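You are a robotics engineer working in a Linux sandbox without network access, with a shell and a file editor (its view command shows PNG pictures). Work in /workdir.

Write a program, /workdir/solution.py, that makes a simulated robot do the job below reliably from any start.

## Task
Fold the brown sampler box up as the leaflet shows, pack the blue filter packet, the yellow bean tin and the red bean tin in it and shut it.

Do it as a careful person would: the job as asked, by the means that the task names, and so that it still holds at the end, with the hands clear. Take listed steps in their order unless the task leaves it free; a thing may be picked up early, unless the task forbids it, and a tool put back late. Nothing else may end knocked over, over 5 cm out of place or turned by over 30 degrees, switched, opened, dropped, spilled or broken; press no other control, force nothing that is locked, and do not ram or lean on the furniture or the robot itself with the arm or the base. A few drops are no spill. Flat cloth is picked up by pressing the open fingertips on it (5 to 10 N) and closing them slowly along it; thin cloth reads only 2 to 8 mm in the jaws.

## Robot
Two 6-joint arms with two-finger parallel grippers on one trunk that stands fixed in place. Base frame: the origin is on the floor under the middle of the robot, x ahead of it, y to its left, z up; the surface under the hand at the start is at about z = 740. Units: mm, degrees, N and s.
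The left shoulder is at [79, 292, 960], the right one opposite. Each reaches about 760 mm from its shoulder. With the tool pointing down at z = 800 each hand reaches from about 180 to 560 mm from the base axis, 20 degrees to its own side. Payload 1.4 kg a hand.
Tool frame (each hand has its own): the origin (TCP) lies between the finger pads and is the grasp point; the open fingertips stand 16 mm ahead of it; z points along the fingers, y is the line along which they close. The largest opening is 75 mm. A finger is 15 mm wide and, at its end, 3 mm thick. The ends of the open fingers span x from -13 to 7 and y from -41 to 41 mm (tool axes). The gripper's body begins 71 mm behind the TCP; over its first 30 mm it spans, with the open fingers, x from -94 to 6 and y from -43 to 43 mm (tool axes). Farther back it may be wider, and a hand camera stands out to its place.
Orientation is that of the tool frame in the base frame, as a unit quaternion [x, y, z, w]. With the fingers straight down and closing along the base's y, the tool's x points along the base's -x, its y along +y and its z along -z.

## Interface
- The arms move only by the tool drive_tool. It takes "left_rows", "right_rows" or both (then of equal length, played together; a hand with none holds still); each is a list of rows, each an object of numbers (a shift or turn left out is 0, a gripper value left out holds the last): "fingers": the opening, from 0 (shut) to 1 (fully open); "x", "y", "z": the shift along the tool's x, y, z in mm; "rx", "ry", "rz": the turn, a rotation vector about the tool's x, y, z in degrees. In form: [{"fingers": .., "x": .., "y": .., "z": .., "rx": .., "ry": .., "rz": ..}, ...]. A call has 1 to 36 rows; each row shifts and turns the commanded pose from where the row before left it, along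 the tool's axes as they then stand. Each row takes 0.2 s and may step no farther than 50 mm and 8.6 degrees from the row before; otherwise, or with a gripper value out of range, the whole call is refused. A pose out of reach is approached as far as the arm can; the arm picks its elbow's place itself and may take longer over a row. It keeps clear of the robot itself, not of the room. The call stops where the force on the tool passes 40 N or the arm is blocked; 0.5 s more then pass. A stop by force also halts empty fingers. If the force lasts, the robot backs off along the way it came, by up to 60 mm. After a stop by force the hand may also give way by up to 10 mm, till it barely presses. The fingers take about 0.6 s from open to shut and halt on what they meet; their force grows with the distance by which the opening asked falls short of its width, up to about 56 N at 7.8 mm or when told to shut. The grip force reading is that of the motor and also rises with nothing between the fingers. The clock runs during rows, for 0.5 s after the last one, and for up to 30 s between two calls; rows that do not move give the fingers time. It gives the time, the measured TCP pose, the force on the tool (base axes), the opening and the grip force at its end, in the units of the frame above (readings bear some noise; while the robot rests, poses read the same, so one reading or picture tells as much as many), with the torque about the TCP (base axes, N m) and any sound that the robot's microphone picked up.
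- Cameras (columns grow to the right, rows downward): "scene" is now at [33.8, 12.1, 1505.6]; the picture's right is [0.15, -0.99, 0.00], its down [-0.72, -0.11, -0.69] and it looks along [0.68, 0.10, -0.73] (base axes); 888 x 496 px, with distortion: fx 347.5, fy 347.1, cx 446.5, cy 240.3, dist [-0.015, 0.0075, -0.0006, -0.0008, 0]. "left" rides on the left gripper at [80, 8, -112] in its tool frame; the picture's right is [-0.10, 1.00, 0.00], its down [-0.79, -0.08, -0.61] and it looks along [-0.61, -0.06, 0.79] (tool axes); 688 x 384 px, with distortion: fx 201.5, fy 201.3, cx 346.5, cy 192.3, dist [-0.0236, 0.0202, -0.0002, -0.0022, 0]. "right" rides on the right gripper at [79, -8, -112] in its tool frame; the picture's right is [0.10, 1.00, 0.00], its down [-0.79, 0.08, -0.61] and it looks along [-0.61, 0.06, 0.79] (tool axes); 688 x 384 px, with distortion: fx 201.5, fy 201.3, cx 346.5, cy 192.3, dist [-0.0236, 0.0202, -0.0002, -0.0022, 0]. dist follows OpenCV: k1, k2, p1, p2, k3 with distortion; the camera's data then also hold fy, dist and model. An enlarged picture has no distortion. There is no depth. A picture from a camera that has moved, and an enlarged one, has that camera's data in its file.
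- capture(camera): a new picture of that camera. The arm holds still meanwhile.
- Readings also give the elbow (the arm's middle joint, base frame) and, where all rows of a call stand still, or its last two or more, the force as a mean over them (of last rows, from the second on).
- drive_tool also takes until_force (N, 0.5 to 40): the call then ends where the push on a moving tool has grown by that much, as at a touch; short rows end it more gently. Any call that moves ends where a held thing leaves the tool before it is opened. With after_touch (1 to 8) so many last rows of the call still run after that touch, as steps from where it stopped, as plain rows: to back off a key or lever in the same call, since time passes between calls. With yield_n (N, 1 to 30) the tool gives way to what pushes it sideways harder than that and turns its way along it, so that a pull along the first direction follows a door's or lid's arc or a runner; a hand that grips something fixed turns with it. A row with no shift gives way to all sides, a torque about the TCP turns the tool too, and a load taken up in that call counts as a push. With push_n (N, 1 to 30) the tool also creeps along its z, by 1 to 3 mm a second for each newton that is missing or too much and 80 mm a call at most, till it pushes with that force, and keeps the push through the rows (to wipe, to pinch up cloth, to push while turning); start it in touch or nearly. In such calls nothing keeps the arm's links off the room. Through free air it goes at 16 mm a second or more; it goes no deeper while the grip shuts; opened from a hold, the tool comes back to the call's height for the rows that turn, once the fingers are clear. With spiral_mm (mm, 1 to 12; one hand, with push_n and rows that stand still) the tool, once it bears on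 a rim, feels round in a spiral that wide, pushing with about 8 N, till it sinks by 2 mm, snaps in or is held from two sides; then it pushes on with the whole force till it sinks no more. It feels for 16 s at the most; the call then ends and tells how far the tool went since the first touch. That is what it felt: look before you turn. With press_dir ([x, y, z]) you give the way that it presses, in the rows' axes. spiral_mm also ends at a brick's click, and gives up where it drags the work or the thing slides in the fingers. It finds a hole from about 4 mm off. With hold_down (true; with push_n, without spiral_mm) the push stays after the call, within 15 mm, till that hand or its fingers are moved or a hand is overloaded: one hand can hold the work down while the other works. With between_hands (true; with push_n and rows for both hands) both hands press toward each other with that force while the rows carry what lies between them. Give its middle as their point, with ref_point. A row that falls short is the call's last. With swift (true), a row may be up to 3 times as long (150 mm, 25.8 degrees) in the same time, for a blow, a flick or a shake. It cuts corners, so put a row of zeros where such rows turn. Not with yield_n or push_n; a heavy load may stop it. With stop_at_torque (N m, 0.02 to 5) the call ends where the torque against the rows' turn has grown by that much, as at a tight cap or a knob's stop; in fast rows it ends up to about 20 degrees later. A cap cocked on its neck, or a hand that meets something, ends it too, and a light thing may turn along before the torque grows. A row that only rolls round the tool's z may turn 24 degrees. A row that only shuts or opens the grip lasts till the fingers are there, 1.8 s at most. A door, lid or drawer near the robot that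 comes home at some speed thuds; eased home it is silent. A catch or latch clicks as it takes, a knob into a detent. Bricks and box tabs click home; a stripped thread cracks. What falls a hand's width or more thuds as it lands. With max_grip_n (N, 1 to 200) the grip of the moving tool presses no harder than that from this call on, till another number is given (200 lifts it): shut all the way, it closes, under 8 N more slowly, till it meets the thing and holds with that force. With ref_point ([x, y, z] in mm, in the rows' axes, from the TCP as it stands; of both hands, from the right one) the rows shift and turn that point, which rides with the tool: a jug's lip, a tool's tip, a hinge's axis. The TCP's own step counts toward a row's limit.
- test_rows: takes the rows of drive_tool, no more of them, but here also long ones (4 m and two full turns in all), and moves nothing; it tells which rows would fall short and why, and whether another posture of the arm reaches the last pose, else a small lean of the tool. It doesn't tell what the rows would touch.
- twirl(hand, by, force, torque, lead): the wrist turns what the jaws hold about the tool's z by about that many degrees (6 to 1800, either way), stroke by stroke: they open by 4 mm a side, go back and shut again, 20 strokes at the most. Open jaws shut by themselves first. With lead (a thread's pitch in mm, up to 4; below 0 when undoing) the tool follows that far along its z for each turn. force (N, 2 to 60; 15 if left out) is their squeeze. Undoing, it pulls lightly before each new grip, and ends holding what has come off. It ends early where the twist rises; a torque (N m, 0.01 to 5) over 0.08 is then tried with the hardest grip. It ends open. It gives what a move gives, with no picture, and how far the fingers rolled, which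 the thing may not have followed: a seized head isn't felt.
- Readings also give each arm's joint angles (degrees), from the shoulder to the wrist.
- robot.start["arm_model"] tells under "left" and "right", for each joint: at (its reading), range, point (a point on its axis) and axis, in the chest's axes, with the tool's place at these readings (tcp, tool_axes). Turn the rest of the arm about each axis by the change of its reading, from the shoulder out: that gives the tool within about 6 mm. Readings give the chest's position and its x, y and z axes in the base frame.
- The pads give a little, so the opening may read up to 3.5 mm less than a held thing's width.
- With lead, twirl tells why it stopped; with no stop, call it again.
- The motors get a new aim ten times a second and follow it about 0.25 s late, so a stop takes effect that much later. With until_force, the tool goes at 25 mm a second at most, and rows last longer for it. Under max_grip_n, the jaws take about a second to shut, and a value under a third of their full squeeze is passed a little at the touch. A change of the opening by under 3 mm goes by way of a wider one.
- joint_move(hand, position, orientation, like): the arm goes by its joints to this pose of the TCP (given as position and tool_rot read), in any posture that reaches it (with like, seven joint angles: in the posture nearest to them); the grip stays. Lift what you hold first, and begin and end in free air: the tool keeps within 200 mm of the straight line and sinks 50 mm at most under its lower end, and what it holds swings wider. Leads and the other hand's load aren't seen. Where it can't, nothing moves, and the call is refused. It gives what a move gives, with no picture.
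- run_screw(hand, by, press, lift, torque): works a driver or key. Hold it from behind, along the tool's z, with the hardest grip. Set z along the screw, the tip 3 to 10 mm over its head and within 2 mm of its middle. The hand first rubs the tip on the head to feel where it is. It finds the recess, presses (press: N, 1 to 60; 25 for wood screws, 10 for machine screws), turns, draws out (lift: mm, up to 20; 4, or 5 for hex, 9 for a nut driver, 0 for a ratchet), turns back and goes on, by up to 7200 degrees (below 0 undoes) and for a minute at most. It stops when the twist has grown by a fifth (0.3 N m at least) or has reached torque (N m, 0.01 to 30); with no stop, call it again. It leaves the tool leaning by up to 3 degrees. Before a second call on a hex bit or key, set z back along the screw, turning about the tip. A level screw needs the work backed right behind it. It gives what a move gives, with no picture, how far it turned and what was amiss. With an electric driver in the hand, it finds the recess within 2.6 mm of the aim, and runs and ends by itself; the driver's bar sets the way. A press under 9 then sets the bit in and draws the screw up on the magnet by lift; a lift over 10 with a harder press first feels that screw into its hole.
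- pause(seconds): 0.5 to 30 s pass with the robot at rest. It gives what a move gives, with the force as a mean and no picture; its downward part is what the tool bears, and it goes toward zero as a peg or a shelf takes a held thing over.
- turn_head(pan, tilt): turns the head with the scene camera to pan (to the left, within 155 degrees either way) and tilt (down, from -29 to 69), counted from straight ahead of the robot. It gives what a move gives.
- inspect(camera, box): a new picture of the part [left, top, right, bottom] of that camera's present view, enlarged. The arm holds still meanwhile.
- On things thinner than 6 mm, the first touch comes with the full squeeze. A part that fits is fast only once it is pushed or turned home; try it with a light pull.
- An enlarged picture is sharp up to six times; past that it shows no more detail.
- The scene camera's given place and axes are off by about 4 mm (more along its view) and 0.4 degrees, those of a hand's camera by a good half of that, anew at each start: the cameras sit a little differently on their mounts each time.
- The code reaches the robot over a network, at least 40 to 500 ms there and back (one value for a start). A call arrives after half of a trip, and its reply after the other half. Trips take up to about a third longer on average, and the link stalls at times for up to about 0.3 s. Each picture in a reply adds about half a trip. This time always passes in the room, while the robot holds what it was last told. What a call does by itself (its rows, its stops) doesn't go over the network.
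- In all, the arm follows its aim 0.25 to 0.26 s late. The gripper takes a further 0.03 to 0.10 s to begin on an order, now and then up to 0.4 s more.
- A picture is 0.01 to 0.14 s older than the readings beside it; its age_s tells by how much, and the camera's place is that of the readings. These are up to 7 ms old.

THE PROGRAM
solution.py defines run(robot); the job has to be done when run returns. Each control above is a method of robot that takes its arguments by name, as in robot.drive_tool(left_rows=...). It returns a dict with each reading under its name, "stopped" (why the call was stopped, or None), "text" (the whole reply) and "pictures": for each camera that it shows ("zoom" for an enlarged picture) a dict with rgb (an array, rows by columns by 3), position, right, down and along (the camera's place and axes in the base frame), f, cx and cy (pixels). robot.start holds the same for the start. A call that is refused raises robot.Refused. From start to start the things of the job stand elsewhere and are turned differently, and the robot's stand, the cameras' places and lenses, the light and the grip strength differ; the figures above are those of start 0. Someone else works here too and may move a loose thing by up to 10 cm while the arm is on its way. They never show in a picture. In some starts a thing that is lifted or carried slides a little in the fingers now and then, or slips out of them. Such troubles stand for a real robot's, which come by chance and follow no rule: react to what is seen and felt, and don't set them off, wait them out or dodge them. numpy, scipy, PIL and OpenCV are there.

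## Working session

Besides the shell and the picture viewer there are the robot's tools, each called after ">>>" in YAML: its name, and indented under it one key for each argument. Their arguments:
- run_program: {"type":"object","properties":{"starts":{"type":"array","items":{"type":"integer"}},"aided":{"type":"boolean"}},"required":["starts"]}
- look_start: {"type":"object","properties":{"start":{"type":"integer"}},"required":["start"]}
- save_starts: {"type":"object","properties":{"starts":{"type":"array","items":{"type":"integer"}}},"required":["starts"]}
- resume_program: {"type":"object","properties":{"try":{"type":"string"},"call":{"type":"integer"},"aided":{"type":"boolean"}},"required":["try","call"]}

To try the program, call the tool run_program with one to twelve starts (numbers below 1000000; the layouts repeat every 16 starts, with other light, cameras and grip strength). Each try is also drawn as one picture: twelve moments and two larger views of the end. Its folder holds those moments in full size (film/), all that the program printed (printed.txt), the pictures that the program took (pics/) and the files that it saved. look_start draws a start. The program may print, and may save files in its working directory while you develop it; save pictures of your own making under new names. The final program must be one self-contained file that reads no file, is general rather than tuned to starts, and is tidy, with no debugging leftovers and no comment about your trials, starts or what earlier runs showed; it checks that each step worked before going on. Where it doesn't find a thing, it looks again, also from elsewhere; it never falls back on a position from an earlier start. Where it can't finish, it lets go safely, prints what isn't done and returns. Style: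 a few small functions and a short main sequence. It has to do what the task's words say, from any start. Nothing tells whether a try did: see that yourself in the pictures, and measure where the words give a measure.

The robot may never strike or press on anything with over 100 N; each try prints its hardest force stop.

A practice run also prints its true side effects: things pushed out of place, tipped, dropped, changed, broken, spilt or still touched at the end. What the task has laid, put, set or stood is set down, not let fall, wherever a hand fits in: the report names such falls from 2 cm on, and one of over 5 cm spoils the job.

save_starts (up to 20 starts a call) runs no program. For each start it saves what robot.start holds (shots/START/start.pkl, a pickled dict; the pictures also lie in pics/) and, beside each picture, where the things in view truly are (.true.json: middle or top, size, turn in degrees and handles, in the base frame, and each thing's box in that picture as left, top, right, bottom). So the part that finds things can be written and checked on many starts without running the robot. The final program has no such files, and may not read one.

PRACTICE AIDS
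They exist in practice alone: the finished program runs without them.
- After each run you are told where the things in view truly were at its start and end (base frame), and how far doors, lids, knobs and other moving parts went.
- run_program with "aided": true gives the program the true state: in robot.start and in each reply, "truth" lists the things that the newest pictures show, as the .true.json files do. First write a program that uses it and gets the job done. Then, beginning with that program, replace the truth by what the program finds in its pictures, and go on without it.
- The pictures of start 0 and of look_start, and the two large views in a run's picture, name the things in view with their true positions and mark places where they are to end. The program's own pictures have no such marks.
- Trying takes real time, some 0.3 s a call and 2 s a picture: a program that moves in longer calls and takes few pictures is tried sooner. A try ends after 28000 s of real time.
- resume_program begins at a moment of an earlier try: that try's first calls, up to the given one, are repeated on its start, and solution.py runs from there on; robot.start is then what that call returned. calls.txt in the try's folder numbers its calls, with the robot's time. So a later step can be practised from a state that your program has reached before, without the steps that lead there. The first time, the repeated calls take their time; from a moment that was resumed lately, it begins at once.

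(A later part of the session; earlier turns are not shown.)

```bash
cd /workdir; for s in 2 10 8 0 9 14; do echo "== $s"; sed -n '/STEP locking the front wall 0/,/SEE.*F=/p' runs/052_start$s/log.txt | grep -E "\.(raise_front|roll_front).* l tip|SEE" | tail -n +3 | sed -E 's/^[0-9]+ +//; s/ l tip//; s/ g [0-9.]+//; s/ +/ /g; s/\.(raise|roll)_front//' | cut -c1-90 | head -13; done
```

```text
== 2
:8 [ -0.3 214.3 -0.8] e [-0.3 0.7 -0.1] 0.5 F [-2 1 2] w 0.0
:8 [ 0.5 214.2 -2.4] e [0.5 0.6 0.3] 0.5 F [-1 0 2] w 0.0
:8 [ 0.5 213.6 -2. ] e [0.5 0. 2.7] 0.4 F [-2 3 6] w 0.0
:7 [ -1.5 177.2 44.9] e [-1.5 2.3 -4.8] 0.9 F [ 2 2 -1] w 0.0
:11 [-0.5 97.6 54.7] e [-0.5 2.6 -1.2] 0.5 F [-2 3 2] w 20.0
:13 [-0.9 89.8 53.3] e [-0.9 3.8 -0.7] 0.6 F [-4 10 10] w 19.9
:14 [ 0.6 91. 54.5] e [ 0.6 -0.2 1.5] 0.9 F [1 5 7] w 20.6
:11 [ 0.6 87.9 52. ] e [ 0.6 -0.4 3.2] 0.7 F [ 0 5 16] w 20.8
:12 [ 0.2 87.1 49.3] e [0.2 0.6 8. ] 2.2 F [-2 15 26] w 21.1
:13 [ 3.9 71.6 45.5] e [ 3.9 -4.2 23.9] 2.0 F [-2 6 28] w 37.3
:15 [ 3.3 79.4 16.9] e [ 3.3 -3.1 3.4] 1.1 F [ 2 -3 3] w 22.0
:16 [ 3.6 85. 15.4] e [ 3.6 -3. -0.1] 1.0 F [-2 2 0] w 11.6
:17 [ 3.6 86.2 15.3] e [ 3.6 -1.8 -0.2] 0.8 F [ 0 -2 0] w 8.5
== 10
:8 [ -0.3 214.1 0.2] e [-0.3 0.5 0.9] 0.3 F [-2 1 1] w 0.1
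:8 [ -0.3 213.6 -1.8] e [-0.3 0. 0.9] 0.3 F [-2 1 2] w 0.1
:8 [ -0.2 213.3 -2. ] e [-0.2 -0.3 2.7] 0.3 F [-1 1 3] w 0.1
:8 [ -0.6 212.3 -1.7] e [-0.6 -1.2 5. ] 1.0 F [-2 3 6] w 0.1
:7 [ -0.2 174.1 44.9] e [-0.2 1.8 -3.2] 1.0 F [ 0 2 -5] w 0.1
:11 [-0.7 95.5 54.9] e [-0.7 0.4 -1.2] 0.3 F [-4 4 4] w 19.8
:13 [-0.1 89.5 53.9] e [-0.1 3.5 -0.3] 0.4 F [0 7 6] w 20.0
:14 [ 0. 90.7 53.9] e [ 0. -0.5 0.7] 1.2 F [-1 3 4] w 19.8
:11 [ 1.4 88.2 53.8] e [ 1.4 -0.1 4.8] 1.2 F [ 0 6 18] w 20.3
:12 [ 1.2 86. 49.5] e [ 1.2 -0.5 8. ] 2.0 F [-1 8 21] w 21.3
:13 [ 1.7 73.2 24.3] e [ 1.7 -2.6 2.6] 0.8 F [ 2 -1 2] w 38.2
:15 [ 2.1 80.6 16.4] e [ 2.1 -1.9 2.8] 0.5 F [ 1 -1 3] w 23.4
:16 [ 2.3 86.6 15.9] e [ 2.3 -1.4 0.4] 0.5 F [ 1 -2 1] w 9.5
== 8
:8 [ -0.6 214.3 -1.4] e [-0.6 0.7 -0.7] 0.5 F [-2 1 2] w 0.0
:8 [ 0.1 213.7 -2.6] e [0.1 0.1 0.1] 0.2 F [-2 1 3] w 0.0
:8 [ -0.1 213.4 -2.7] e [-0.1 -0.2 2. ] 0.4 F [-2 1 4] w 0.0
:8 [ -0.1 212.4 -2.5] e [-0.1 -1.1 4.2] 1.0 F [-3 2 6] w 0.0
:7 [ -1.4 177.6 44.6] e [-1.4 2.1 -4.9] 0.9 F [ 0 -1 -2] w 0.0
:11 [-0.8 98.2 52.7] e [-0.8 3.2 -2.6] 0.9 F [-4 3 2] w 20.0
:13 [-0.3 90.8 52.4] e [-0.3 4.7 -0.9] 1.1 F [-2 10 10] w 19.9
:14 [-0.6 90.1 51.9] e [-0.6 -1.1 -0.4] 0.8 F [1 3 3] w 19.9
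:11 [ 1. 90.4 49.9] e [1. 2.1 1.7] 0.8 F [ 0 5 16] w 20.2
:12 [-0.2 88.7 42.7] e [-0.2 2.2 2.1] 0.7 F [-1 5 17] w 21.1
:13 [ 0.9 78.4 43.3] e [ 0.9 2.6 21.9] 1.0 F [-3 6 24] w 37.8
:15 [ 3.6 66.6 37.9] e [ 3.6 -15.9 24.6] 4.2 F [-2 1 24] w 23.0
:16 [ 2.7 60.1 35.7] e [ 2.7 -27.9 20.5] 6.4 F [-2 -3 18] w 12.0
== 0
:8 [ -1.2 214.2 -0.6] e [-1.2 0.7 0.1] 0.3 F [-2 0 3] w 0.0
:8 [ -1.5 213.9 -2.1] e [-1.5 0.3 0.6] 0.3 F [-3 1 3] w 0.0
:8 [ -1.5 213. -1.9] e [-1.5 -0.6 2.8] 0.7 F [-2 2 4] w 0.0
:8 [ -1.3 212.4 -2.1] e [-1.3 -1.2 4.6] 1.3 F [-3 3 6] w 0.0
:7 [ -1. 177. 44.4] e [-1. 2. -5.1] 0.6 F [ 0 0 -4] w 0.0
:11 [-0.9 98.1 54.9] e [-0.9 3. -0.8] 0.2 F [-2 3 1] w 19.7
:13 [-0.5 88.9 53.8] e [-0.5 2.8 0.1] 0.4 F [-2 9 10] w 20.1
:14 [-0.6 90.3 54.4] e [-0.6 -0.9 1.7] 1.3 F [-1 3 4] w 19.6
:11 [ 0.2 88.9 53.3] e [0.2 0.6 4.7] 1.6 F [-1 4 16] w 20.2
:12 [ 0.1 80.7 50.4] e [ 0.1 -5.8 9.4] 3.0 F [-1 5 19] w 21.7
:13 [ 0.6 68.7 25.3] e [ 0.6 -7.1 3.8] 2.0 F [-4 3 4] w 37.9
:15 [ 2.6 74.3 26.6] e [ 2.6 -8.2 13.2] 2.1 F [-1 1 14] w 24.8
:16 [ 1.4 79.6 27.3] e [ 1.4 -8.4 11.9] 2.3 F [ 1 0 11] w 19.0
== 9
:8 [ -1.4 213.9 -0.1] e [-1.4 0.3 0.6] 0.1 F [-2 0 2] w 0.0
:8 [ -0.5 213. -0.2] e [-0.5 -0.5 2.5] 0.4 F [-3 0 2] w 0.0
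:8 [ 1.1 213.3 0.6] e [ 1.1 -0.2 5.3] 0.8 F [0 3 6] w 0.0
:7 [ -0.9 177.7 48.8] e [-0.9 2.3 -3.7] 0.6 F [ 0 1 -3] w 0.0
:11 [-0.8 97.9 56.8] e [-0.8 2.8 -1.6] 0.3 F [-1 4 1] w 19.8
:13 [-0.3 89. 55.8] e [-0.3 3. -0.7] 0.5 F [1 7 6] w 20.2
:14 [-1. 89. 55.2] e [-1. -2.3 -0.2] 0.9 F [1 2 2] w 20.8
:11 [ 0.2 87.6 53.5] e [ 0.2 -0.7 2.3] 0.8 F [-2 2 15] w 21.0
:12 [ 0.7 85.5 49. ] e [ 0.7 -1. 5.3] 1.7 F [-2 7 19] w 21.0
:13 [ 1.7 72.3 25.9] e [ 1.7 -3.5 3.4] 1.1 F [-3 3 4] w 38.1
:15 [ 4.6 79.4 22.5] e [ 4.6 -3.1 8.1] 1.4 F [ 2 -2 9] w 21.3
:16 [ 3.5 82.2 21.3] e [ 3.5 -5.8 5. ] 1.9 F [2 0 6] w 14.4
:17 [ 1.9 86.1 19.2] e [ 1.9 -1.9 2.9] 0.9 F [0 0 2] w 8.4
== 14
:8 [ -1.8 212.6 0.5] e [-1.8 -1. 1.3] 0.2 F [-2 1 2] w 0.3
:8 [ -1. 212.9 -1.8] e [-1. -0.6 0.9] 0.2 F [-3 0 3] w 0.3
:8 [ -0.7 212.8 -1.4] e [-0.7 -0.8 3.3] 0.4 F [-2 1 6] w 0.3
:7 [ -0.2 175.9 45.7] e [-0.2 2.3 -3.8] 1.0 F [ 0 2 -4] w 0.3
:11 [-0.4 97.3 54.7] e [-0.4 2.2 -1.9] 0.5 F [-3 2 3] w 19.8
:13 [ 0.9 91.1 54.5] e [ 0.9 5.1 -0.1] 0.6 F [2 9 9] w 20.1
:14 [-0.9 91.5 53.3] e [-0.9 0.2 -0.3] 1.1 F [0 3 4] w 20.2
:11 [ 1.2 89. 52.1] e [1.2 0.7 2.6] 1.1 F [ 0 4 16] w 21.1
:12 [ 2.1 86.9 49.9] e [2.1 0.4 8. ] 2.0 F [ 0 10 23] w 21.1
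:13 [ 1.5 73.5 22.4] e [ 1.5 -2.3 0.6] 0.8 F [-3 3 4] w 38.0
:15 [ 2. 80.5 15.2] e [ 2. -2. 1.5] 0.6 F [1 0 4] w 22.4
:16 [ 3.8 83.6 18.8] e [ 3.8 -4.4 3.1] 1.3 F [ 2 -1 5] w 11.2
:17 [ 1.8 86.8 16.3] e [ 1.8 -1.2 0.6] 0.5 F [ 2 -3 2] w 8.7
```

```bash
cd /workdir; for s in 17 25 29 30 31 18; do echo "== $s"; sed -n '/STEP locking the front wall 0/,/SEE.*F=/p' runs/053_start$s/log.txt | grep -E "\.(raise_front|roll_front).* l tip|PEEK" | sed -E 's/^[0-9]+ +//; s/ l tip//; s/ g [0-9.]+//; s/ +/ /g; s/\.(raise|roll)_front//; s/PEEK nw=[0-9]+ fw=[0-9]+ F=/>/; s/ [TI]=/\//g; s/\[ ?-?[0-9.]+ /[/g; s/\] [0-9.]+ F/]F/' | awk '/^>/{printf " %s\n",$0;next}{a[n++]=$0; if(prev!="")printf "%s",""; prev=$0; printf "\r%s",$0}' | sed -E 's/.*\r(:[0-9]+ [^\r]*)\r[^\r]*\r(:[0-9]+ [^\r]*)$/\1\n\2/; s/\r//g' | head -8 | cut -c1-100; done
```

```text
== 17
:11 [212.6 -5.1] e [-1. 3.6]F [2 6] w 0.0
:12 [104.4 69. ] e [1.5 -0.7]F [2 2] w 19.8 >65/11/49
:14 [94.5 56.7] e [-0.5 4. ]F [3 5] w 20.0 >85/7/39
:15 [85.6 53.8] e [-0.2 2.8]F [7 8] w 20.1 >90/14/50
:16 [84.6 47.1] e [-2.7 3.3]F [1 12] w 23.5 >90/36/64
:13 [85.8 33.5] e [-0. -2.3]F [-1 9] w 23.4 >87/79/63
:14 [81.7 25.4] e [-3.9 -3.5]F [-3 4] w 23.4 >88/92/60
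:16 [82.5 24. ] e [-6.7 7. ]F [-1 15] w 16.6 >89/85/80
== 25
:11 [212.6 0.1] e [-1. 4.8]F [3 6] w 0.0
:12 [104.8 82.7] e [1.6 -0.7]F [3 0] w 20.0 >63/17/36
:14 [96.8 57.9] e [1.8 -0.1]F [2 2] w 20.0 >86/10/23
:15 [88.2 56.9] e [2.3 0.7]F [7 8] w 20.2 >90/18/29
:16 [85.8 50.8] e [-1.6 1.9]F [0 12] w 23.5 >90/51/32
:13 [85.5 38.7] e [-0.4 -2.3]F [-1 9] w 23.5 >90/97/33
:14 [81.1 30.5] e [-4.5 -1.6]F [0 7] w 23.2 >90/98/46
:16 [82.6 26.9] e [-6.7 8.1]F [3 18] w 17.4 >89/93/68
== 29
:11 [212.5 -5. ] e [-1.1 3.7]F [3 7] w 0.0
:12 [104.2 78.8] e [1. 0.2]F [3 2] w 20.1 >64/17/35
:14 [97.3 53.5] e [2.2 0.7]F [3 2] w 20.1 >86/10/23
:15 [88.9 52.6] e [3.1 1.4]F [10 11] w 20.3 >91/20/27
:16 [86.7 47. ] e [-0.6 3.1]F [2 13] w 23.4 >91/61/29
:13 [84.7 37. ] e [-1.1 1. ]F [0 12] w 23.4 >90/98/33
:14 [80.6 27.7] e [-5. -1.4]F [-1 7] w 23.1 >90/98/48
:16 [81.3 24.2] e [-8. 7.3]F [0 15] w 18.1 >89/94/67
== 30
:11 [212.2 -4.9] e [-1.4 5.8]F [4 7] w 0.0
:12 [105.8 70.5] e [2.9 -0.4]F [4 1] w 19.5 >62/16/43
:14 [97.1 53.3] e [2.1 0.6]F [3 3] w 20.1 >85/9/29
:15 [87.8 52.4] e [2. 1.4]F [8 10] w 20.1 >91/19/36
:16 [85.8 45.9] e [-1.5 2.1]F [1 12] w 23.7 >91/58/40
:13 [84.8 35.3] e [-1.1 -0.6]F [-1 10] w 23.7 >87/88/46
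:14 [81.8 26.3] e [-3.8 -2.7]F [0 4] w 23.4 >89/97/51
:16 [81. 24.4] e [-8.3 7.4]F [-1 16] w 17.4 >89/90/73
== 31
:11 [213. -1.4] e [-0.5 3.3]F [1 5] w 0.2
:12 [105.1 76.9] e [2.1 -1.5]F [2 3] w 19.8 >65/13/41
:18 [66.3 72.2] e [-13.6 27.7]F [8 23] w 42.1 >91/79/22
:19 [74.8 61.2] e [-11.5 14.4]F [0 18] w 22.4 >90/97/22
:13 [70.7 57.8] e [-15.2 18.3]F [2 24] w 21.9 >90/97/34
:14 [62.9 39.8] e [-22.6 8.6]F [-3 12] w 22.7 >90/99/52
:16 [64.4 23.2] e [-24.9 5. ]F [-6 8] w 12.4 >90/98/61
:10 [213.6 8.1] e [0. 0.8]F [1 3] w 0.0:11 [213.8 -0.2] e [0.2 0.5]F [-1 1] w 0.0:11 [213.3 -2.1] e 
== 18
:11 [213. -1.7] e [-0.5 5. ]F [1 5] w 0.3
:12 [105.4 78.1] e [2.4 -0.7]F [3 2] w 20.0 >65/13/39
:18 [80.1 42.5] e [0.2 -1.7]F [0 6] w 43.6 >86/18/80
:19 [88.1 44.9] e [1.8 -1.5]F [-2 12] w 23.8 >73/12/109
:13 [85. 44.4] e [-0.9 5.2]F [6 24] w 24.1 >74/9/112
:14 [80.6 26.4] e [-4.9 -4.5]F [-4 1] w 23.7 >90/12/135
:16 [82.6 15.3] e [-6.7 -2.8]F [-3 4] w 13.8 >90/45/126
:20 [84.3 14.7] e [-3.7 -3.8]F [-6 1] w 8.4 >91/56/124
```

```bash
cd /workdir; f(){ sed -E 's/^[0-9]+ +//; s/ g [0-9.]+//; s/ +/ /g' | cut -c1-170; }; grep -h -B3 "TROUBLE" runs/053_start{25,29,17}/log.txt | grep -v "^--" | f | grep -v "TROUBLE.*force" | head -44; grep -hc TROUBLE runs/053_start*/log.txt | tr '\n' ' '
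```

```text
.pinch:25 r tip [-98.9 56. 13.5] e [-0.2 1. -6. ] 0.7 F [-1 0 15] w 49.4
TEXT ['stopped in row 1 (right hand): the force on the tool passed its limit at 40 N (the readings are from after the stop); the commanded pose is now the measured one']
.pinch:29 r tip [-105.6 53.7 15.4] e [0. 0. 0.] 0.0 F [-3 -6 1] w 47.3
.pinch:25 r tip [100.2 -61.4 16.2] e [-1.6 -1.4 0.4] 0.7 F [-2 0 23] w 62.4
TEXT ['stopped in row 1 (right hand): the force on the tool passed its limit at 40 N (the readings are from after the stop); the commanded pose is now the measured one']
.pinch:29 r tip [104.1 -63.6 16. ] e [0. 0. 0.] 0.0 F [-2 -2 2] w 60.0
STEP folding the near front ear 0 t 620 real 1143 cpu 30
TEXT ['stopped in row 5 (left hand): the force on the tool passed its limit at 44 N (the readings are from after the stop); the commanded pose is now the measured one']
.turn_ear:17 l tip [-130.1 126.9 45.4] e [0. 0. 0.] 0.0 F [2 0 4] w 37.6
TEXT ['stopped in row 1 (left hand): the force on the tool passed its limit at 40 N (the readings are from after the stop); the commanded pose is now the measured one']
.roll_front:24 l tip [-3.4 82.7 1.9] e [0. 0. 0.] 0.0 F [ 1 -1 7] w 34.9
PEEK nw=90 fw=90 F=89 T=89 I=71
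.pinch:14 r tip [ -97. -266. -1.2] e [-0.8 -1. 0.1] 0.5 F [ 2 -2 22] w 74.3
TEXT ['stopped in row 1 (right hand): the force on the tool passed its limit at 40 N (the readings are from after the stop); the commanded pose is now the measured one']
.pinch:15 r tip [ -98.2 -265.1 -1.3] e [0. 0. 0.] 0.0 F [-1 -1 6] w 71.5
.pinch:14 r tip [ -97.4 -265.2 -1.5] e [-1.1 -0.2 0.1] 0.5 F [ 1 -1 20] w 74.7
TEXT ['stopped in row 1 (right hand): the force on the tool passed its limit at 40 N (the readings are from after the stop); the commanded pose is now the measured one']
.pinch:15 r tip [ -97.4 -263.6 -1.3] e [0. 0. 0.] 0.0 F [-1 -2 5] w 68.9
STEP folding the near front ear 0 t 580 real 1060 cpu 28
TEXT ['stopped in row 5 (left hand): the force on the tool passed its limit at 44 N (the readings are from after the stop); the commanded pose is now the measured one']
.turn_ear:17 l tip [-131.5 125.3 45.4] e [0. 0. 0.] 0.0 F [-2 4 9] w 37.7
TEXT ['heard: click, click', 'stopped in row 1 (left hand): the force on the tool passed its limit at 41 N (the readings are from after the stop); the commanded pose is n
.roll_front:23 l tip [-4.5 86.9 19.1] e [0. 0. 0.] 0.0 F [-1 -1 15] w 9.0
PEEK nw=91 fw=91 F=90 T=81 I=100
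.tuck_lid:13 l tip [ 0.7 140.6 117.7] e [ 0.7 0.4 -0.4] 0.7 F [-2 -1 -1] w 0.0
PEEK B=90 L=74 flap=91
.tuck_lid:14 r tip [ 0.2 46.1 92. ] e [ 0.2 -4.2 29.7] 1.7 F [ 1 -9 28] w 0.0
TROUBLE the lid does not go in
.tuck_lid:13 l tip [ -0.9 140.1 116.6] e [-0.9 -0.1 -1.4] 0.6 F [-1 -1 -1] w 0.2
PEEK B=90 L=75 flap=95
.tuck_lid:14 r tip [ 1.5 47. 91.6] e [ 1.5 -3. 24.5] 1.2 F [ 0 -9 24] w 0.1
TROUBLE the lid does not go in
.push_lid:6 r tip [ -1.9 -153.2 184.6] e [-1.9 0.9 2.1] 0.4 F [0 0 1] w 0.0
TEXT ['stopped in row 18 (right hand): the force on the tool passed its limit at 54 N (the readings are from after the stop); the commanded pose is now the measured one']
.push_lid:7 r tip [ -6.5 -23.2 163.8] e [0. 0. 0.] 0.0 F [ 0 -1 1] w 0.0
.press_on:6 l tip [-0.9 80.8 44.6] e [-0.9 -1.2 1.6] 0.3 F [0 0 1] w 0.0
.press_on:6 l tip [ 0.6 85.7 37.2] e [ 0.6 3.7 -7.4] 2.0 F [-1 -1 5] w 0.0
.travel:3 r tip [-191.5 -495.8 258.9] e [-0. -0.1 -1.1] 0.4 F [-2 2 -2] w 19.8
TROUBLE the box has moved
1 4 1 5 6 3 0 6 10 2 2 1 
```

```bash
cd /workdir; python3 summ.py 053 16 18 20 21 22 24 26 30 | sed -E 's/ F[0-9]+\/.*//' | cut -c1-330
```

```text
start16 B sett-y sett-b sett-r plac ^nw0 ^nw4 ^nw20 ^nw33 nw=41 nw=86 nw=90 ^fw1 ^fw16 ^fw28 fw=86 fw=90 ^I0 ^I4 ^I11 ^I16 ^I22 ffe=88 nfe=-10 nfe=80
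start18 B sett-y sett-r sett-b plac ^nw3 ^nw17 ^nw29 nw=29 nw=85 nw=89 ^fw1 ^fw3 ^fw20 ^fw32 fw=85 fw=90 ^I0 ^I7 ^I17 ffe=87 nfe=-43!((left hand): force on tool) nfe=88
start20 A sett-y sett-b sett-r plac ^nw11 ^nw21 nw=22!(near wall is not in finger) plac nw=83 nw=46!(near wall is not in finger) nw=88 ^fw1!((right hand): force on too) ^fw0 ^fw0!((right hand): force on too) ^fw0!((right hand): force on too) ^fw0 ^fw0 ^fw0 ^fw0 ^fw0 ^fw0 GIVEUP
start21 B sett-y sett-b sett-r plac ^nw15 ^nw28 nw=28 nw=84 nw=90 ^fw1 ^fw15 ^fw28 fw=84 fw=54!(far wall is not in fingers) fw=89 ^I0 ^I5 ^I13 ^I21 ffe=86 nfe=-42!((left hand): force on tool) nfe=87
start22 B sett-y sett-r sett-b sett-b plac ^nw0 ^nw22 nw=22 nw=83 nw=90 ^fw0 ^fw16 ^fw29 fw=85 fw=90 ^I0 ^I6 ^I11 ^I16 ^I21 ffe=87 nfe=-13 nfe=86
start24 B sett-r sett-y sett-b plac ^nw0 ^nw3 ^nw17 ^nw26 nw=35 nw=85 nw=89 ^fw1 ^fw15 ^fw27 fw=87 ^I0 ^I6 ^I10 ^I13 ^I17 ffe=82 nfe=-24 nfe=81
start26 B sett-y sett-b sett-r plac ^fw3 ^fw20 ^fw31 fw=31 ^nw1!(a hand fell short) ^nw1!(a hand fell short) ^nw1!(a hand fell short) ^nw1!(a hand fell short) ^nw1!(a hand fell short) ^nw1!(a hand fell short) ^nw1!(a hand fell short) ^nw1!(a hand fell short) ^nw1!(a hand fell short) ^nw1!(a hand fell short) GIVEUP
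start30 A sett-y sett-r sett-b plac ^nw8 ^nw22 nw=22 nw=83 nw=89 ^fw1 ^fw7 ^fw22 fw=84 fw=89 ^I0 ^I6 ^I14 ^I19 ffe=88 nfe=-40!((left hand): force on tool) nfe=86
```

```bash
cd /workdir/src; wc -l *.py; cat a_arm.py
```

```text
  389 a_arm.py
  104 b_model.py
  193 b_sight.py
   96 b_truth.py
  654 c_steps.py
   32 z_debug.py
 1468 total
"""Fold the sampler box as its leaflet shows, pack the three goods in it and shut it.

Lengths are in mm, angles in degrees, forces in N; poses are 4 x 4 matrices. The box's own frame
has its origin under the middle of the floor panel, x away from the robot and y toward the front wall.
"""
import re
from collections import namedtuple
from functools import lru_cache
from itertools import product

import cv2
import numpy as np
from numpy.linalg import inv, norm
from scipy.optimize import least_squares
from scipy.spatial.transform import Rotation

TABLE = 740.0
SIDE = {"left": 1, "right": -1}
OTHER = {"left": "right", "right": "left"}


class Trouble(Exception):
    """A move or a look did not go as planned; the step may be tried again."""


class GiveUp(Exception):
    """A step failed too often."""


# ---------------------------------------------------------------- poses

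def sin(angle):
    return np.sin(np.radians(angle))


def cos(angle):
    return np.cos(np.radians(angle))


def rx(a):
    return np.array([[1, 0, 0], [0, cos(a), -sin(a)], [0, sin(a), cos(a)]])


def ry(a):
    return np.array([[cos(a), 0, sin(a)], [0, 1, 0], [-sin(a), 0, cos(a)]])


def rz(a):
    return np.array([[cos(a), -sin(a), 0], [sin(a), cos(a), 0], [0, 0, 1]])


def pose_of(rotation, position):
    pose = np.eye(4)
    pose[:3, :3], pose[:3, 3] = rotation, position
    return pose


def on_table(x, y, yaw=0.0):
    return pose_of(rz(yaw), [x, y, TABLE])


def yaw_of(pose):
    return np.degrees(np.arctan2(pose[1, 0], pose[0, 0]))


def twist(v):
    """The pose given by a shift and a rotation vector."""
    return pose_of(Rotation.from_rotvec(v[3:], degrees=True).as_matrix(), v[:3])


def untwist(pose):
    return np.r_[pose[:3, 3], Rotation.from_matrix(pose[:3, :3]).as_rotvec(degrees=True)]


def apply(pose, points):
    return np.asarray(points) @ pose[:3, :3].T + pose[:3, 3]


def shifted(pose, by):
    return pose_of(pose[:3, :3], pose[:3, 3] + by)


def raised(pose, by):
    return shifted(pose, [0, 0, by])


def apart(a, b):
    """Distance and angle between two poses."""
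    v = untwist(inv(a) @ b)
    return norm(v[:3]), norm(v[3:])


def between(a, b, count):
    """Evenly spaced poses from just after a up to b."""
    v = untwist(inv(a) @ b)
    return [a @ twist(v * (i + 1) / count) for i in range(count)]


# ---------------------------------------------------------------- one arm

TIP = np.array([0, 0, 16.0])
WRIST = np.array([-44, 0, -166.3])
CAMERA = np.array([85, 0, -122.0])
CORNERS = np.array([[x, y, -86.0] for x in (-94, 6) for y in (-43, 43)])  # of the gripper's body
FLANGE = ry(90)
LOW = np.array([-148, -88, 2, -88, 2, -118.0])
HIGH = np.array([173, 118, 175, 88, 178, 118.0])
STIFFNESS = np.array([350, 350, 400, 15, 15, 12.0])  # of the joints, N m per radian
SAG = 0.065  # bend that the motors do not read, degrees per N m

Aim = namedtuple("Aim", "pose wrench width")


def aim(pose, force=(0, 0, 0), at=TIP, width=None):
    """A waypoint: a pose, the force to be put on the work at a point of the tool, and an opening."""
    return Aim(pose, np.r_[force, np.cross(pose[:3, :3] @ at, force) / 1000], width)


def tool(point, z, x, lean=0, at=TIP):
    """The tool pose with its point `at` on `point`; a negative lean tips it toward its camera."""
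    z = np.array(z) / norm(z)
    x = x - z * (z @ x)
    x = x / norm(x)
    rotation = np.column_stack([x, np.cross(z, x), z]) @ ry(lean)
    return pose_of(rotation, point - rotation @ at)


def read_pose(reading, hand):
    return pose_of(Rotation.from_quat(reading[hand + "_tool_rot"]).as_matrix(), reading[hand + "_position"])


class Arm:
    """Kinematics of one soft arm, and what it was last told."""

    def __init__(self, hand, reading):
        self.side = SIDE[hand]
        self.base = np.array([60, 300.0 * self.side, 960])
        self.error = np.zeros(15)  # joint offsets, shift of the base, twist of the camera
        self.sent = read_pose(reading, hand)
        self.goal = aim(self.true_pose(self.sent))
        self.mount = inv(self.sent) @ camera_pose(reading["pictures"][hand])
        self.plate = 165  # front edge of the plate that carries the arms
        self.holding = None

    def links(self, q):
        """The tool's pose, and a point on each joint's axis with that axis."""
        turn = rz(-self.side * q[0])
        upper = turn @ ry(q[1])
        fore = upper @ ry(q[2] - 90)
        pitch = fore @ ry(q[3])
        swing = pitch @ rz(self.side * (q[4] - 90))
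        roll = swing @ rx(-self.side * q[5])
        points = np.cumsum([self.base, turn @ [20, 0, 0], upper @ [0, 0, 264], fore @ [245, 0, 60],
                            pitch @ [74, 0, 0], np.zeros(3)], axis=0)
        axes = np.array([[0, 0, -self.side], *[turn[:, 1]] * 3, self.side * pitch[:, 2], -self.side * swing[:, 0]])
        return pose_of(roll @ FLANGE, points[5] - roll @ FLANGE @ WRIST), points, axes

    def joints(self, pose):
        """Joint angles for a pose, or None if it is too far."""
        x, y, z = apply(pose, WRIST) - self.base
        heading = np.degrees(np.arctan2(y, x))
        local = rz(-heading) @ pose[:3, :3] @ FLANGE.T
        swing = np.degrees(np.arcsin(np.clip(local[1, 0], -1, 1)))
        pitch = np.degrees(np.arctan2(-local[2, 0], local[0, 0]))
        rest = (ry(pitch) @ rz(swing)).T @ local
        out, z = np.hypot(x, y) - 20 - 74 * cos(pitch), z + 74 * sin(pitch)
        fore = np.hypot(245, 60)
        bend = (out ** 2 + z ** 2 - 264 ** 2 - fore ** 2) / (2 * 264 * fore)
        if abs(bend) > 1:
            return None
        shoulder = np.degrees(np.arctan2(out, z) - np.arctan2(fore * np.sqrt(1 - bend ** 2), 264 + fore * bend))
        elbow = np.degrees(np.arccos(bend) + np.arctan2(60, 245))
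        return np.array([-self.side * heading, shoulder, elbow, (pitch - shoulder - elbow + 270) % 360 - 180,
                         self.side * swing + 90, -self.side * np.degrees(np.arctan2(rest[2, 1], rest[1, 1]))])

    def torques(self, q, wrench=np.zeros(6)):
        """Joint torques from the arm's own weight, and those that a wrench at the tool takes."""
        pose, points, axes = self.links(q)
        centres = np.array([points[1:3].mean(0), points[2:4].mean(0), points[4], points[4] + 30 * pose[:3, 2],
                            apply(pose, [-34, 0, -86])])
        weights = np.outer([1.5, 1.0, 0.45, 0.4, 0.65], [0, 0, -9.81])
        moments = np.cross(centres - points[:, None], weights) / 1000
        own = np.triu(np.einsum("jkc,jc->jk", moments, axes), -1).sum(1)
        return own, (axes * (np.cross(pose[:3, 3] - points, wrench[:3]) / 1000 + wrench[3:])).sum(1)

    def true_pose(self, read, wrench=np.zeros(6), error=None):
        """Where the tool really is when the motors read this pose and it bears this wrench."""
        error = self.error if error is None else error
        q = self.joints(read)
        if q is None:
            return read
        return shifted(self.links(q + error[:6] + SAG * sum(self.torques(q, wrench)))[0], error[6:9])

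    def order(self, pose, wrench=np.zeros(6)):
        """The joint angles to ask for so that the tool really gets to the pose and exerts the wrench."""
        q = self.joints(shifted(pose, -self.error[6:9]))
        if q is None:
            return None
        own, work = self.torques(q, wrench)
        return q - self.error[:6] - SAG * (own - work) + np.degrees(work / STIFFNESS)

    def room(self, pose):
        """How far a pose keeps from the joints' limits and from the robot's plate, in degrees or the like."""
        q = self.order(pose)
        if q is None:
            return -99
        ahead = apply(pose, [WRIST, CAMERA, *CORNERS])[:, 0] - self.plate - [35, 20, 15, 15, 15, 15]
        return min((q - LOW).min(), (HIGH - q).min(), q[2] - 25, ahead.min() / 3)

    def within_reach(self, pose):
        """The pose, tipped outward about the fingertips as far as the arm needs."""
        tip = apply(pose, TIP)
        axis = np.cross([0, 0, -1], tip - self.base)
        for angle in range(70):
            rotation = twist(np.r_[0, 0, 0, axis / norm(axis) * angle])[:3, :3] @ pose[:3, :3]
            tipped = pose_of(rotation, tip - rotation @ TIP)
            q = self.joints(shifted(tipped, -self.error[6:9]))
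            if q is not None and q[2] - self.error[2] > 28 and q[3] - self.error[3] < 86:
                return tipped
        raise Trouble("a pose is out of reach")

    def command(self, pose, wrench=np.zeros(6)):
        q = np.clip(self.order(self.within_reach(pose), wrench), LOW + 1.5, HIGH - 1.5)
        return self.links(q)[0], q

    def plan(self, way, step, turn):
        """Commanded poses and openings along a way of Aims, plain poses and plain openings."""
        stations = []
        for goal in way if isinstance(way, list) else [way]:
            last = self.goal
            if isinstance(goal, np.ndarray):
                goal = aim(goal)
            elif not isinstance(goal, Aim):
                goal = last._replace(width=goal)
            far, angle = apart(last.pose, goal.pose)
            count = int(max(1, np.ceil(far / step), np.ceil(angle / turn), abs(goal.wrench - last.wrench)[:3].max() / 5))
            for i, pose in enumerate(between(last.pose, goal.pose, count)):
                wrench = last.wrench + (goal.wrench - last.wrench) * (i + 1) / count
                stations.append((self.command(pose, wrench)[0], goal.width if i == 0 else None))
            self.goal = goal
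        return stations

    def rows(self, pose, width, count):
        """The rows that lead from the pose last sent to this one."""
        rows = []
        for station in between(self.sent, pose, count):
            rows.append(dict(zip(("x", "y", "z", "rx", "ry", "rz"), untwist(inv(self.sent) @ station).tolist())))
            self.sent = station
        if width is not None:
            rows[0]["fingers"] = float(np.clip(width / 75, 0, 1))
        return rows


# ---------------------------------------------------------------- both arms

FULL_GRIP = 200


class Bot:
    """The robot's moves, in true poses."""

    def __init__(self, robot):
        self.robot = robot
        self.reading = robot.start
        self.arms = {hand: Arm(hand, robot.start) for hand in SIDE}
        self.clicks = 0

    def call(self, control, **arguments):
        try:
            reply = getattr(self.robot, control)(**arguments)
        except self.robot.Refused as refusal:
            raise Trouble(f"{control} was refused: {refusal}") from None
        if "left_position" in reply:
            self.reading = reply
        self.clicks += "".join(re.findall(r"heard:.*", reply["text"])).count("click")
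        return reply

    def pose(self, hand):
        wrench = np.r_[self.reading[hand + "_ft_force"], self.reading[hand + "_torque"]]
        return self.arms[hand].true_pose(read_pose(self.reading, hand), wrench * (norm(wrench[:3]) > 5))

    def goal(self, hand):
        return self.arms[hand].goal.pose

    def width(self, hand):
        return self.reading[hand + "_grip_width"]

    def miss(self, hand):
        """How far the fingertips are from where they should be."""
        return norm(apply(self.pose(hand), TIP) - apply(self.goal(hand), TIP))

    def go(self, step=30, turn=8, grip=None, **ways):
        """Play a way for one hand or both. Raises Trouble if a hand is stopped or cannot get there."""
        plans = {hand: self.arms[hand].plan(way, step, turn) for hand, way in ways.items()}
        options = {} if grip is None else {"max_grip_n": float(grip)}
        total, done, hitches = max(map(len, plans.values())), 0, 0
        while done < total:
            rows, ends = self.batch(plans, done, total)
            reply = self.call("drive_tool", **rows, **options)
            why, done = reply["stopped"] or "", ends[-1]
            if not why and "out of reach" not in reply["text"]:
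                continue
            for hand in SIDE if why else list(plans):
                plans.setdefault(hand, [(self.arms[hand].sent, None)])
                self.arms[hand].sent = read_pose(reply, hand)
                self.arms[hand].plate += 4 * ("robot's body" in reply["text"])
            row = re.search(r"row (\d+)", why)
            done = min(ends[min(int(row[1]), len(ends)) - 1] if row else done, total - 1)
            hitches += 1 if why else 3
            if hitches > 5 or ("left the tool" not in why and any(hand + " hand" in why for hand in ways)):
                for hand in plans:
                    self.arms[hand].goal = aim(self.pose(hand))
                raise Trouble(why or "a hand fell short")

    def batch(self, plans, done, total):
        """One call's worth of rows, and for each row the number of stations that it completes."""
        rows, ends = {hand + "_rows": [] for hand in plans}, []
        while done < total and len(ends) < 30:
            stations = {hand: plan[min(done, len(plan) - 1)] for hand, plan in plans.items()}
            count = 1 + int(max(max(np.divide(apart(self.arms[hand].sent, pose), (49, 8.5)))
                                for hand, (pose, _) in stations.items()))
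            for hand, (pose, width) in stations.items():
                rows[hand + "_rows"] += self.arms[hand].rows(pose, width, count)
            done += 1
            ends += [done] * count
        return rows, ends

    def lift(self, hand, height):
        """Bring the fingertips up to at least this height over the table."""
        short = TABLE + height - apply(self.goal(hand), TIP)[2]
        if short > 5:
            self.go(**{hand: raised(self.goal(hand), short)})

    def travel(self, hand, pose, height):
        """Go to above the pose, keeping the fingertips this high over the table."""
        arm = self.arms[hand]
        self.lift(hand, height)
        pose = arm.within_reach(raised(pose, max(0, TABLE + height - apply(pose, TIP)[2])))
        sent, q = arm.command(pose)
        try:
            reply = self.call("joint_move", hand=hand, position=sent[:3, 3].tolist(), like=np.insert(q, 2, 0).tolist(),
                              orientation=Rotation.from_matrix(sent[:3, :3]).as_quat().tolist())
        except Trouble:
            return self.go(**{hand: pose})
        arm.sent, arm.goal = sent, aim(pose)
        if reply["stopped"]:
            arm.sent, arm.goal = read_pose(reply, hand), aim(self.pose(hand))
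            raise Trouble(reply["stopped"])

    def land(self, hand, pose):
        """Feel downward for the surface under the pose; gives how much higher than thought it is."""
        for depth in range(3, 14, 2):
            self.go(**{hand: raised(pose, -depth)}, step=4)
            if self.reading[hand + "_ft_force"][2] > 5:
                break
        return self.pose(hand)[2, 3] - pose[2, 3]

    def let_go(self, hand):
        """End a hold and lift the hand off the work."""
        arm, pose = self.arms[hand], self.goal(hand)
        if arm.holding:
            opening = [35, 35] if arm.holding == "clamp" else []
            behind = raised(pose, 80) if opening else shifted(raised(pose, 6), -85 * pose[:3, 2])
            arm.holding = None
            self.go(**{hand: [pose, *opening, behind, shifted(behind, [-20, 50 * arm.side, 45])]},
                    step=40, grip=FULL_GRIP)

    def park(self, hand):
        rest = tool([250, 480 * SIDE[hand], TABLE + 250], [0, 0, -1], [-1, 0, 0])
        self.let_go(hand)
        if apart(self.goal(hand), rest)[0] > 20:
            self.travel(hand, rest, 110)

    def back_off(self):
        """Let go of whatever is held, wherever the hands are, and park them."""
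        for hand in ("right", "left"):
            self.arms[hand].holding = None
            for _ in range(3):
                try:
                    pose, opening = self.goal(hand), min(75, self.width(hand) + 20)
                    if apply(pose, TIP)[2] < TABLE + 230:
                        self.go(**{hand: [pose, opening, opening, shifted(pose, -30 * pose[:3, 2] + [0, 0, 30])]},
                                grip=FULL_GRIP)
                    self.park(hand)
                    break
                except Trouble:
                    continue
```

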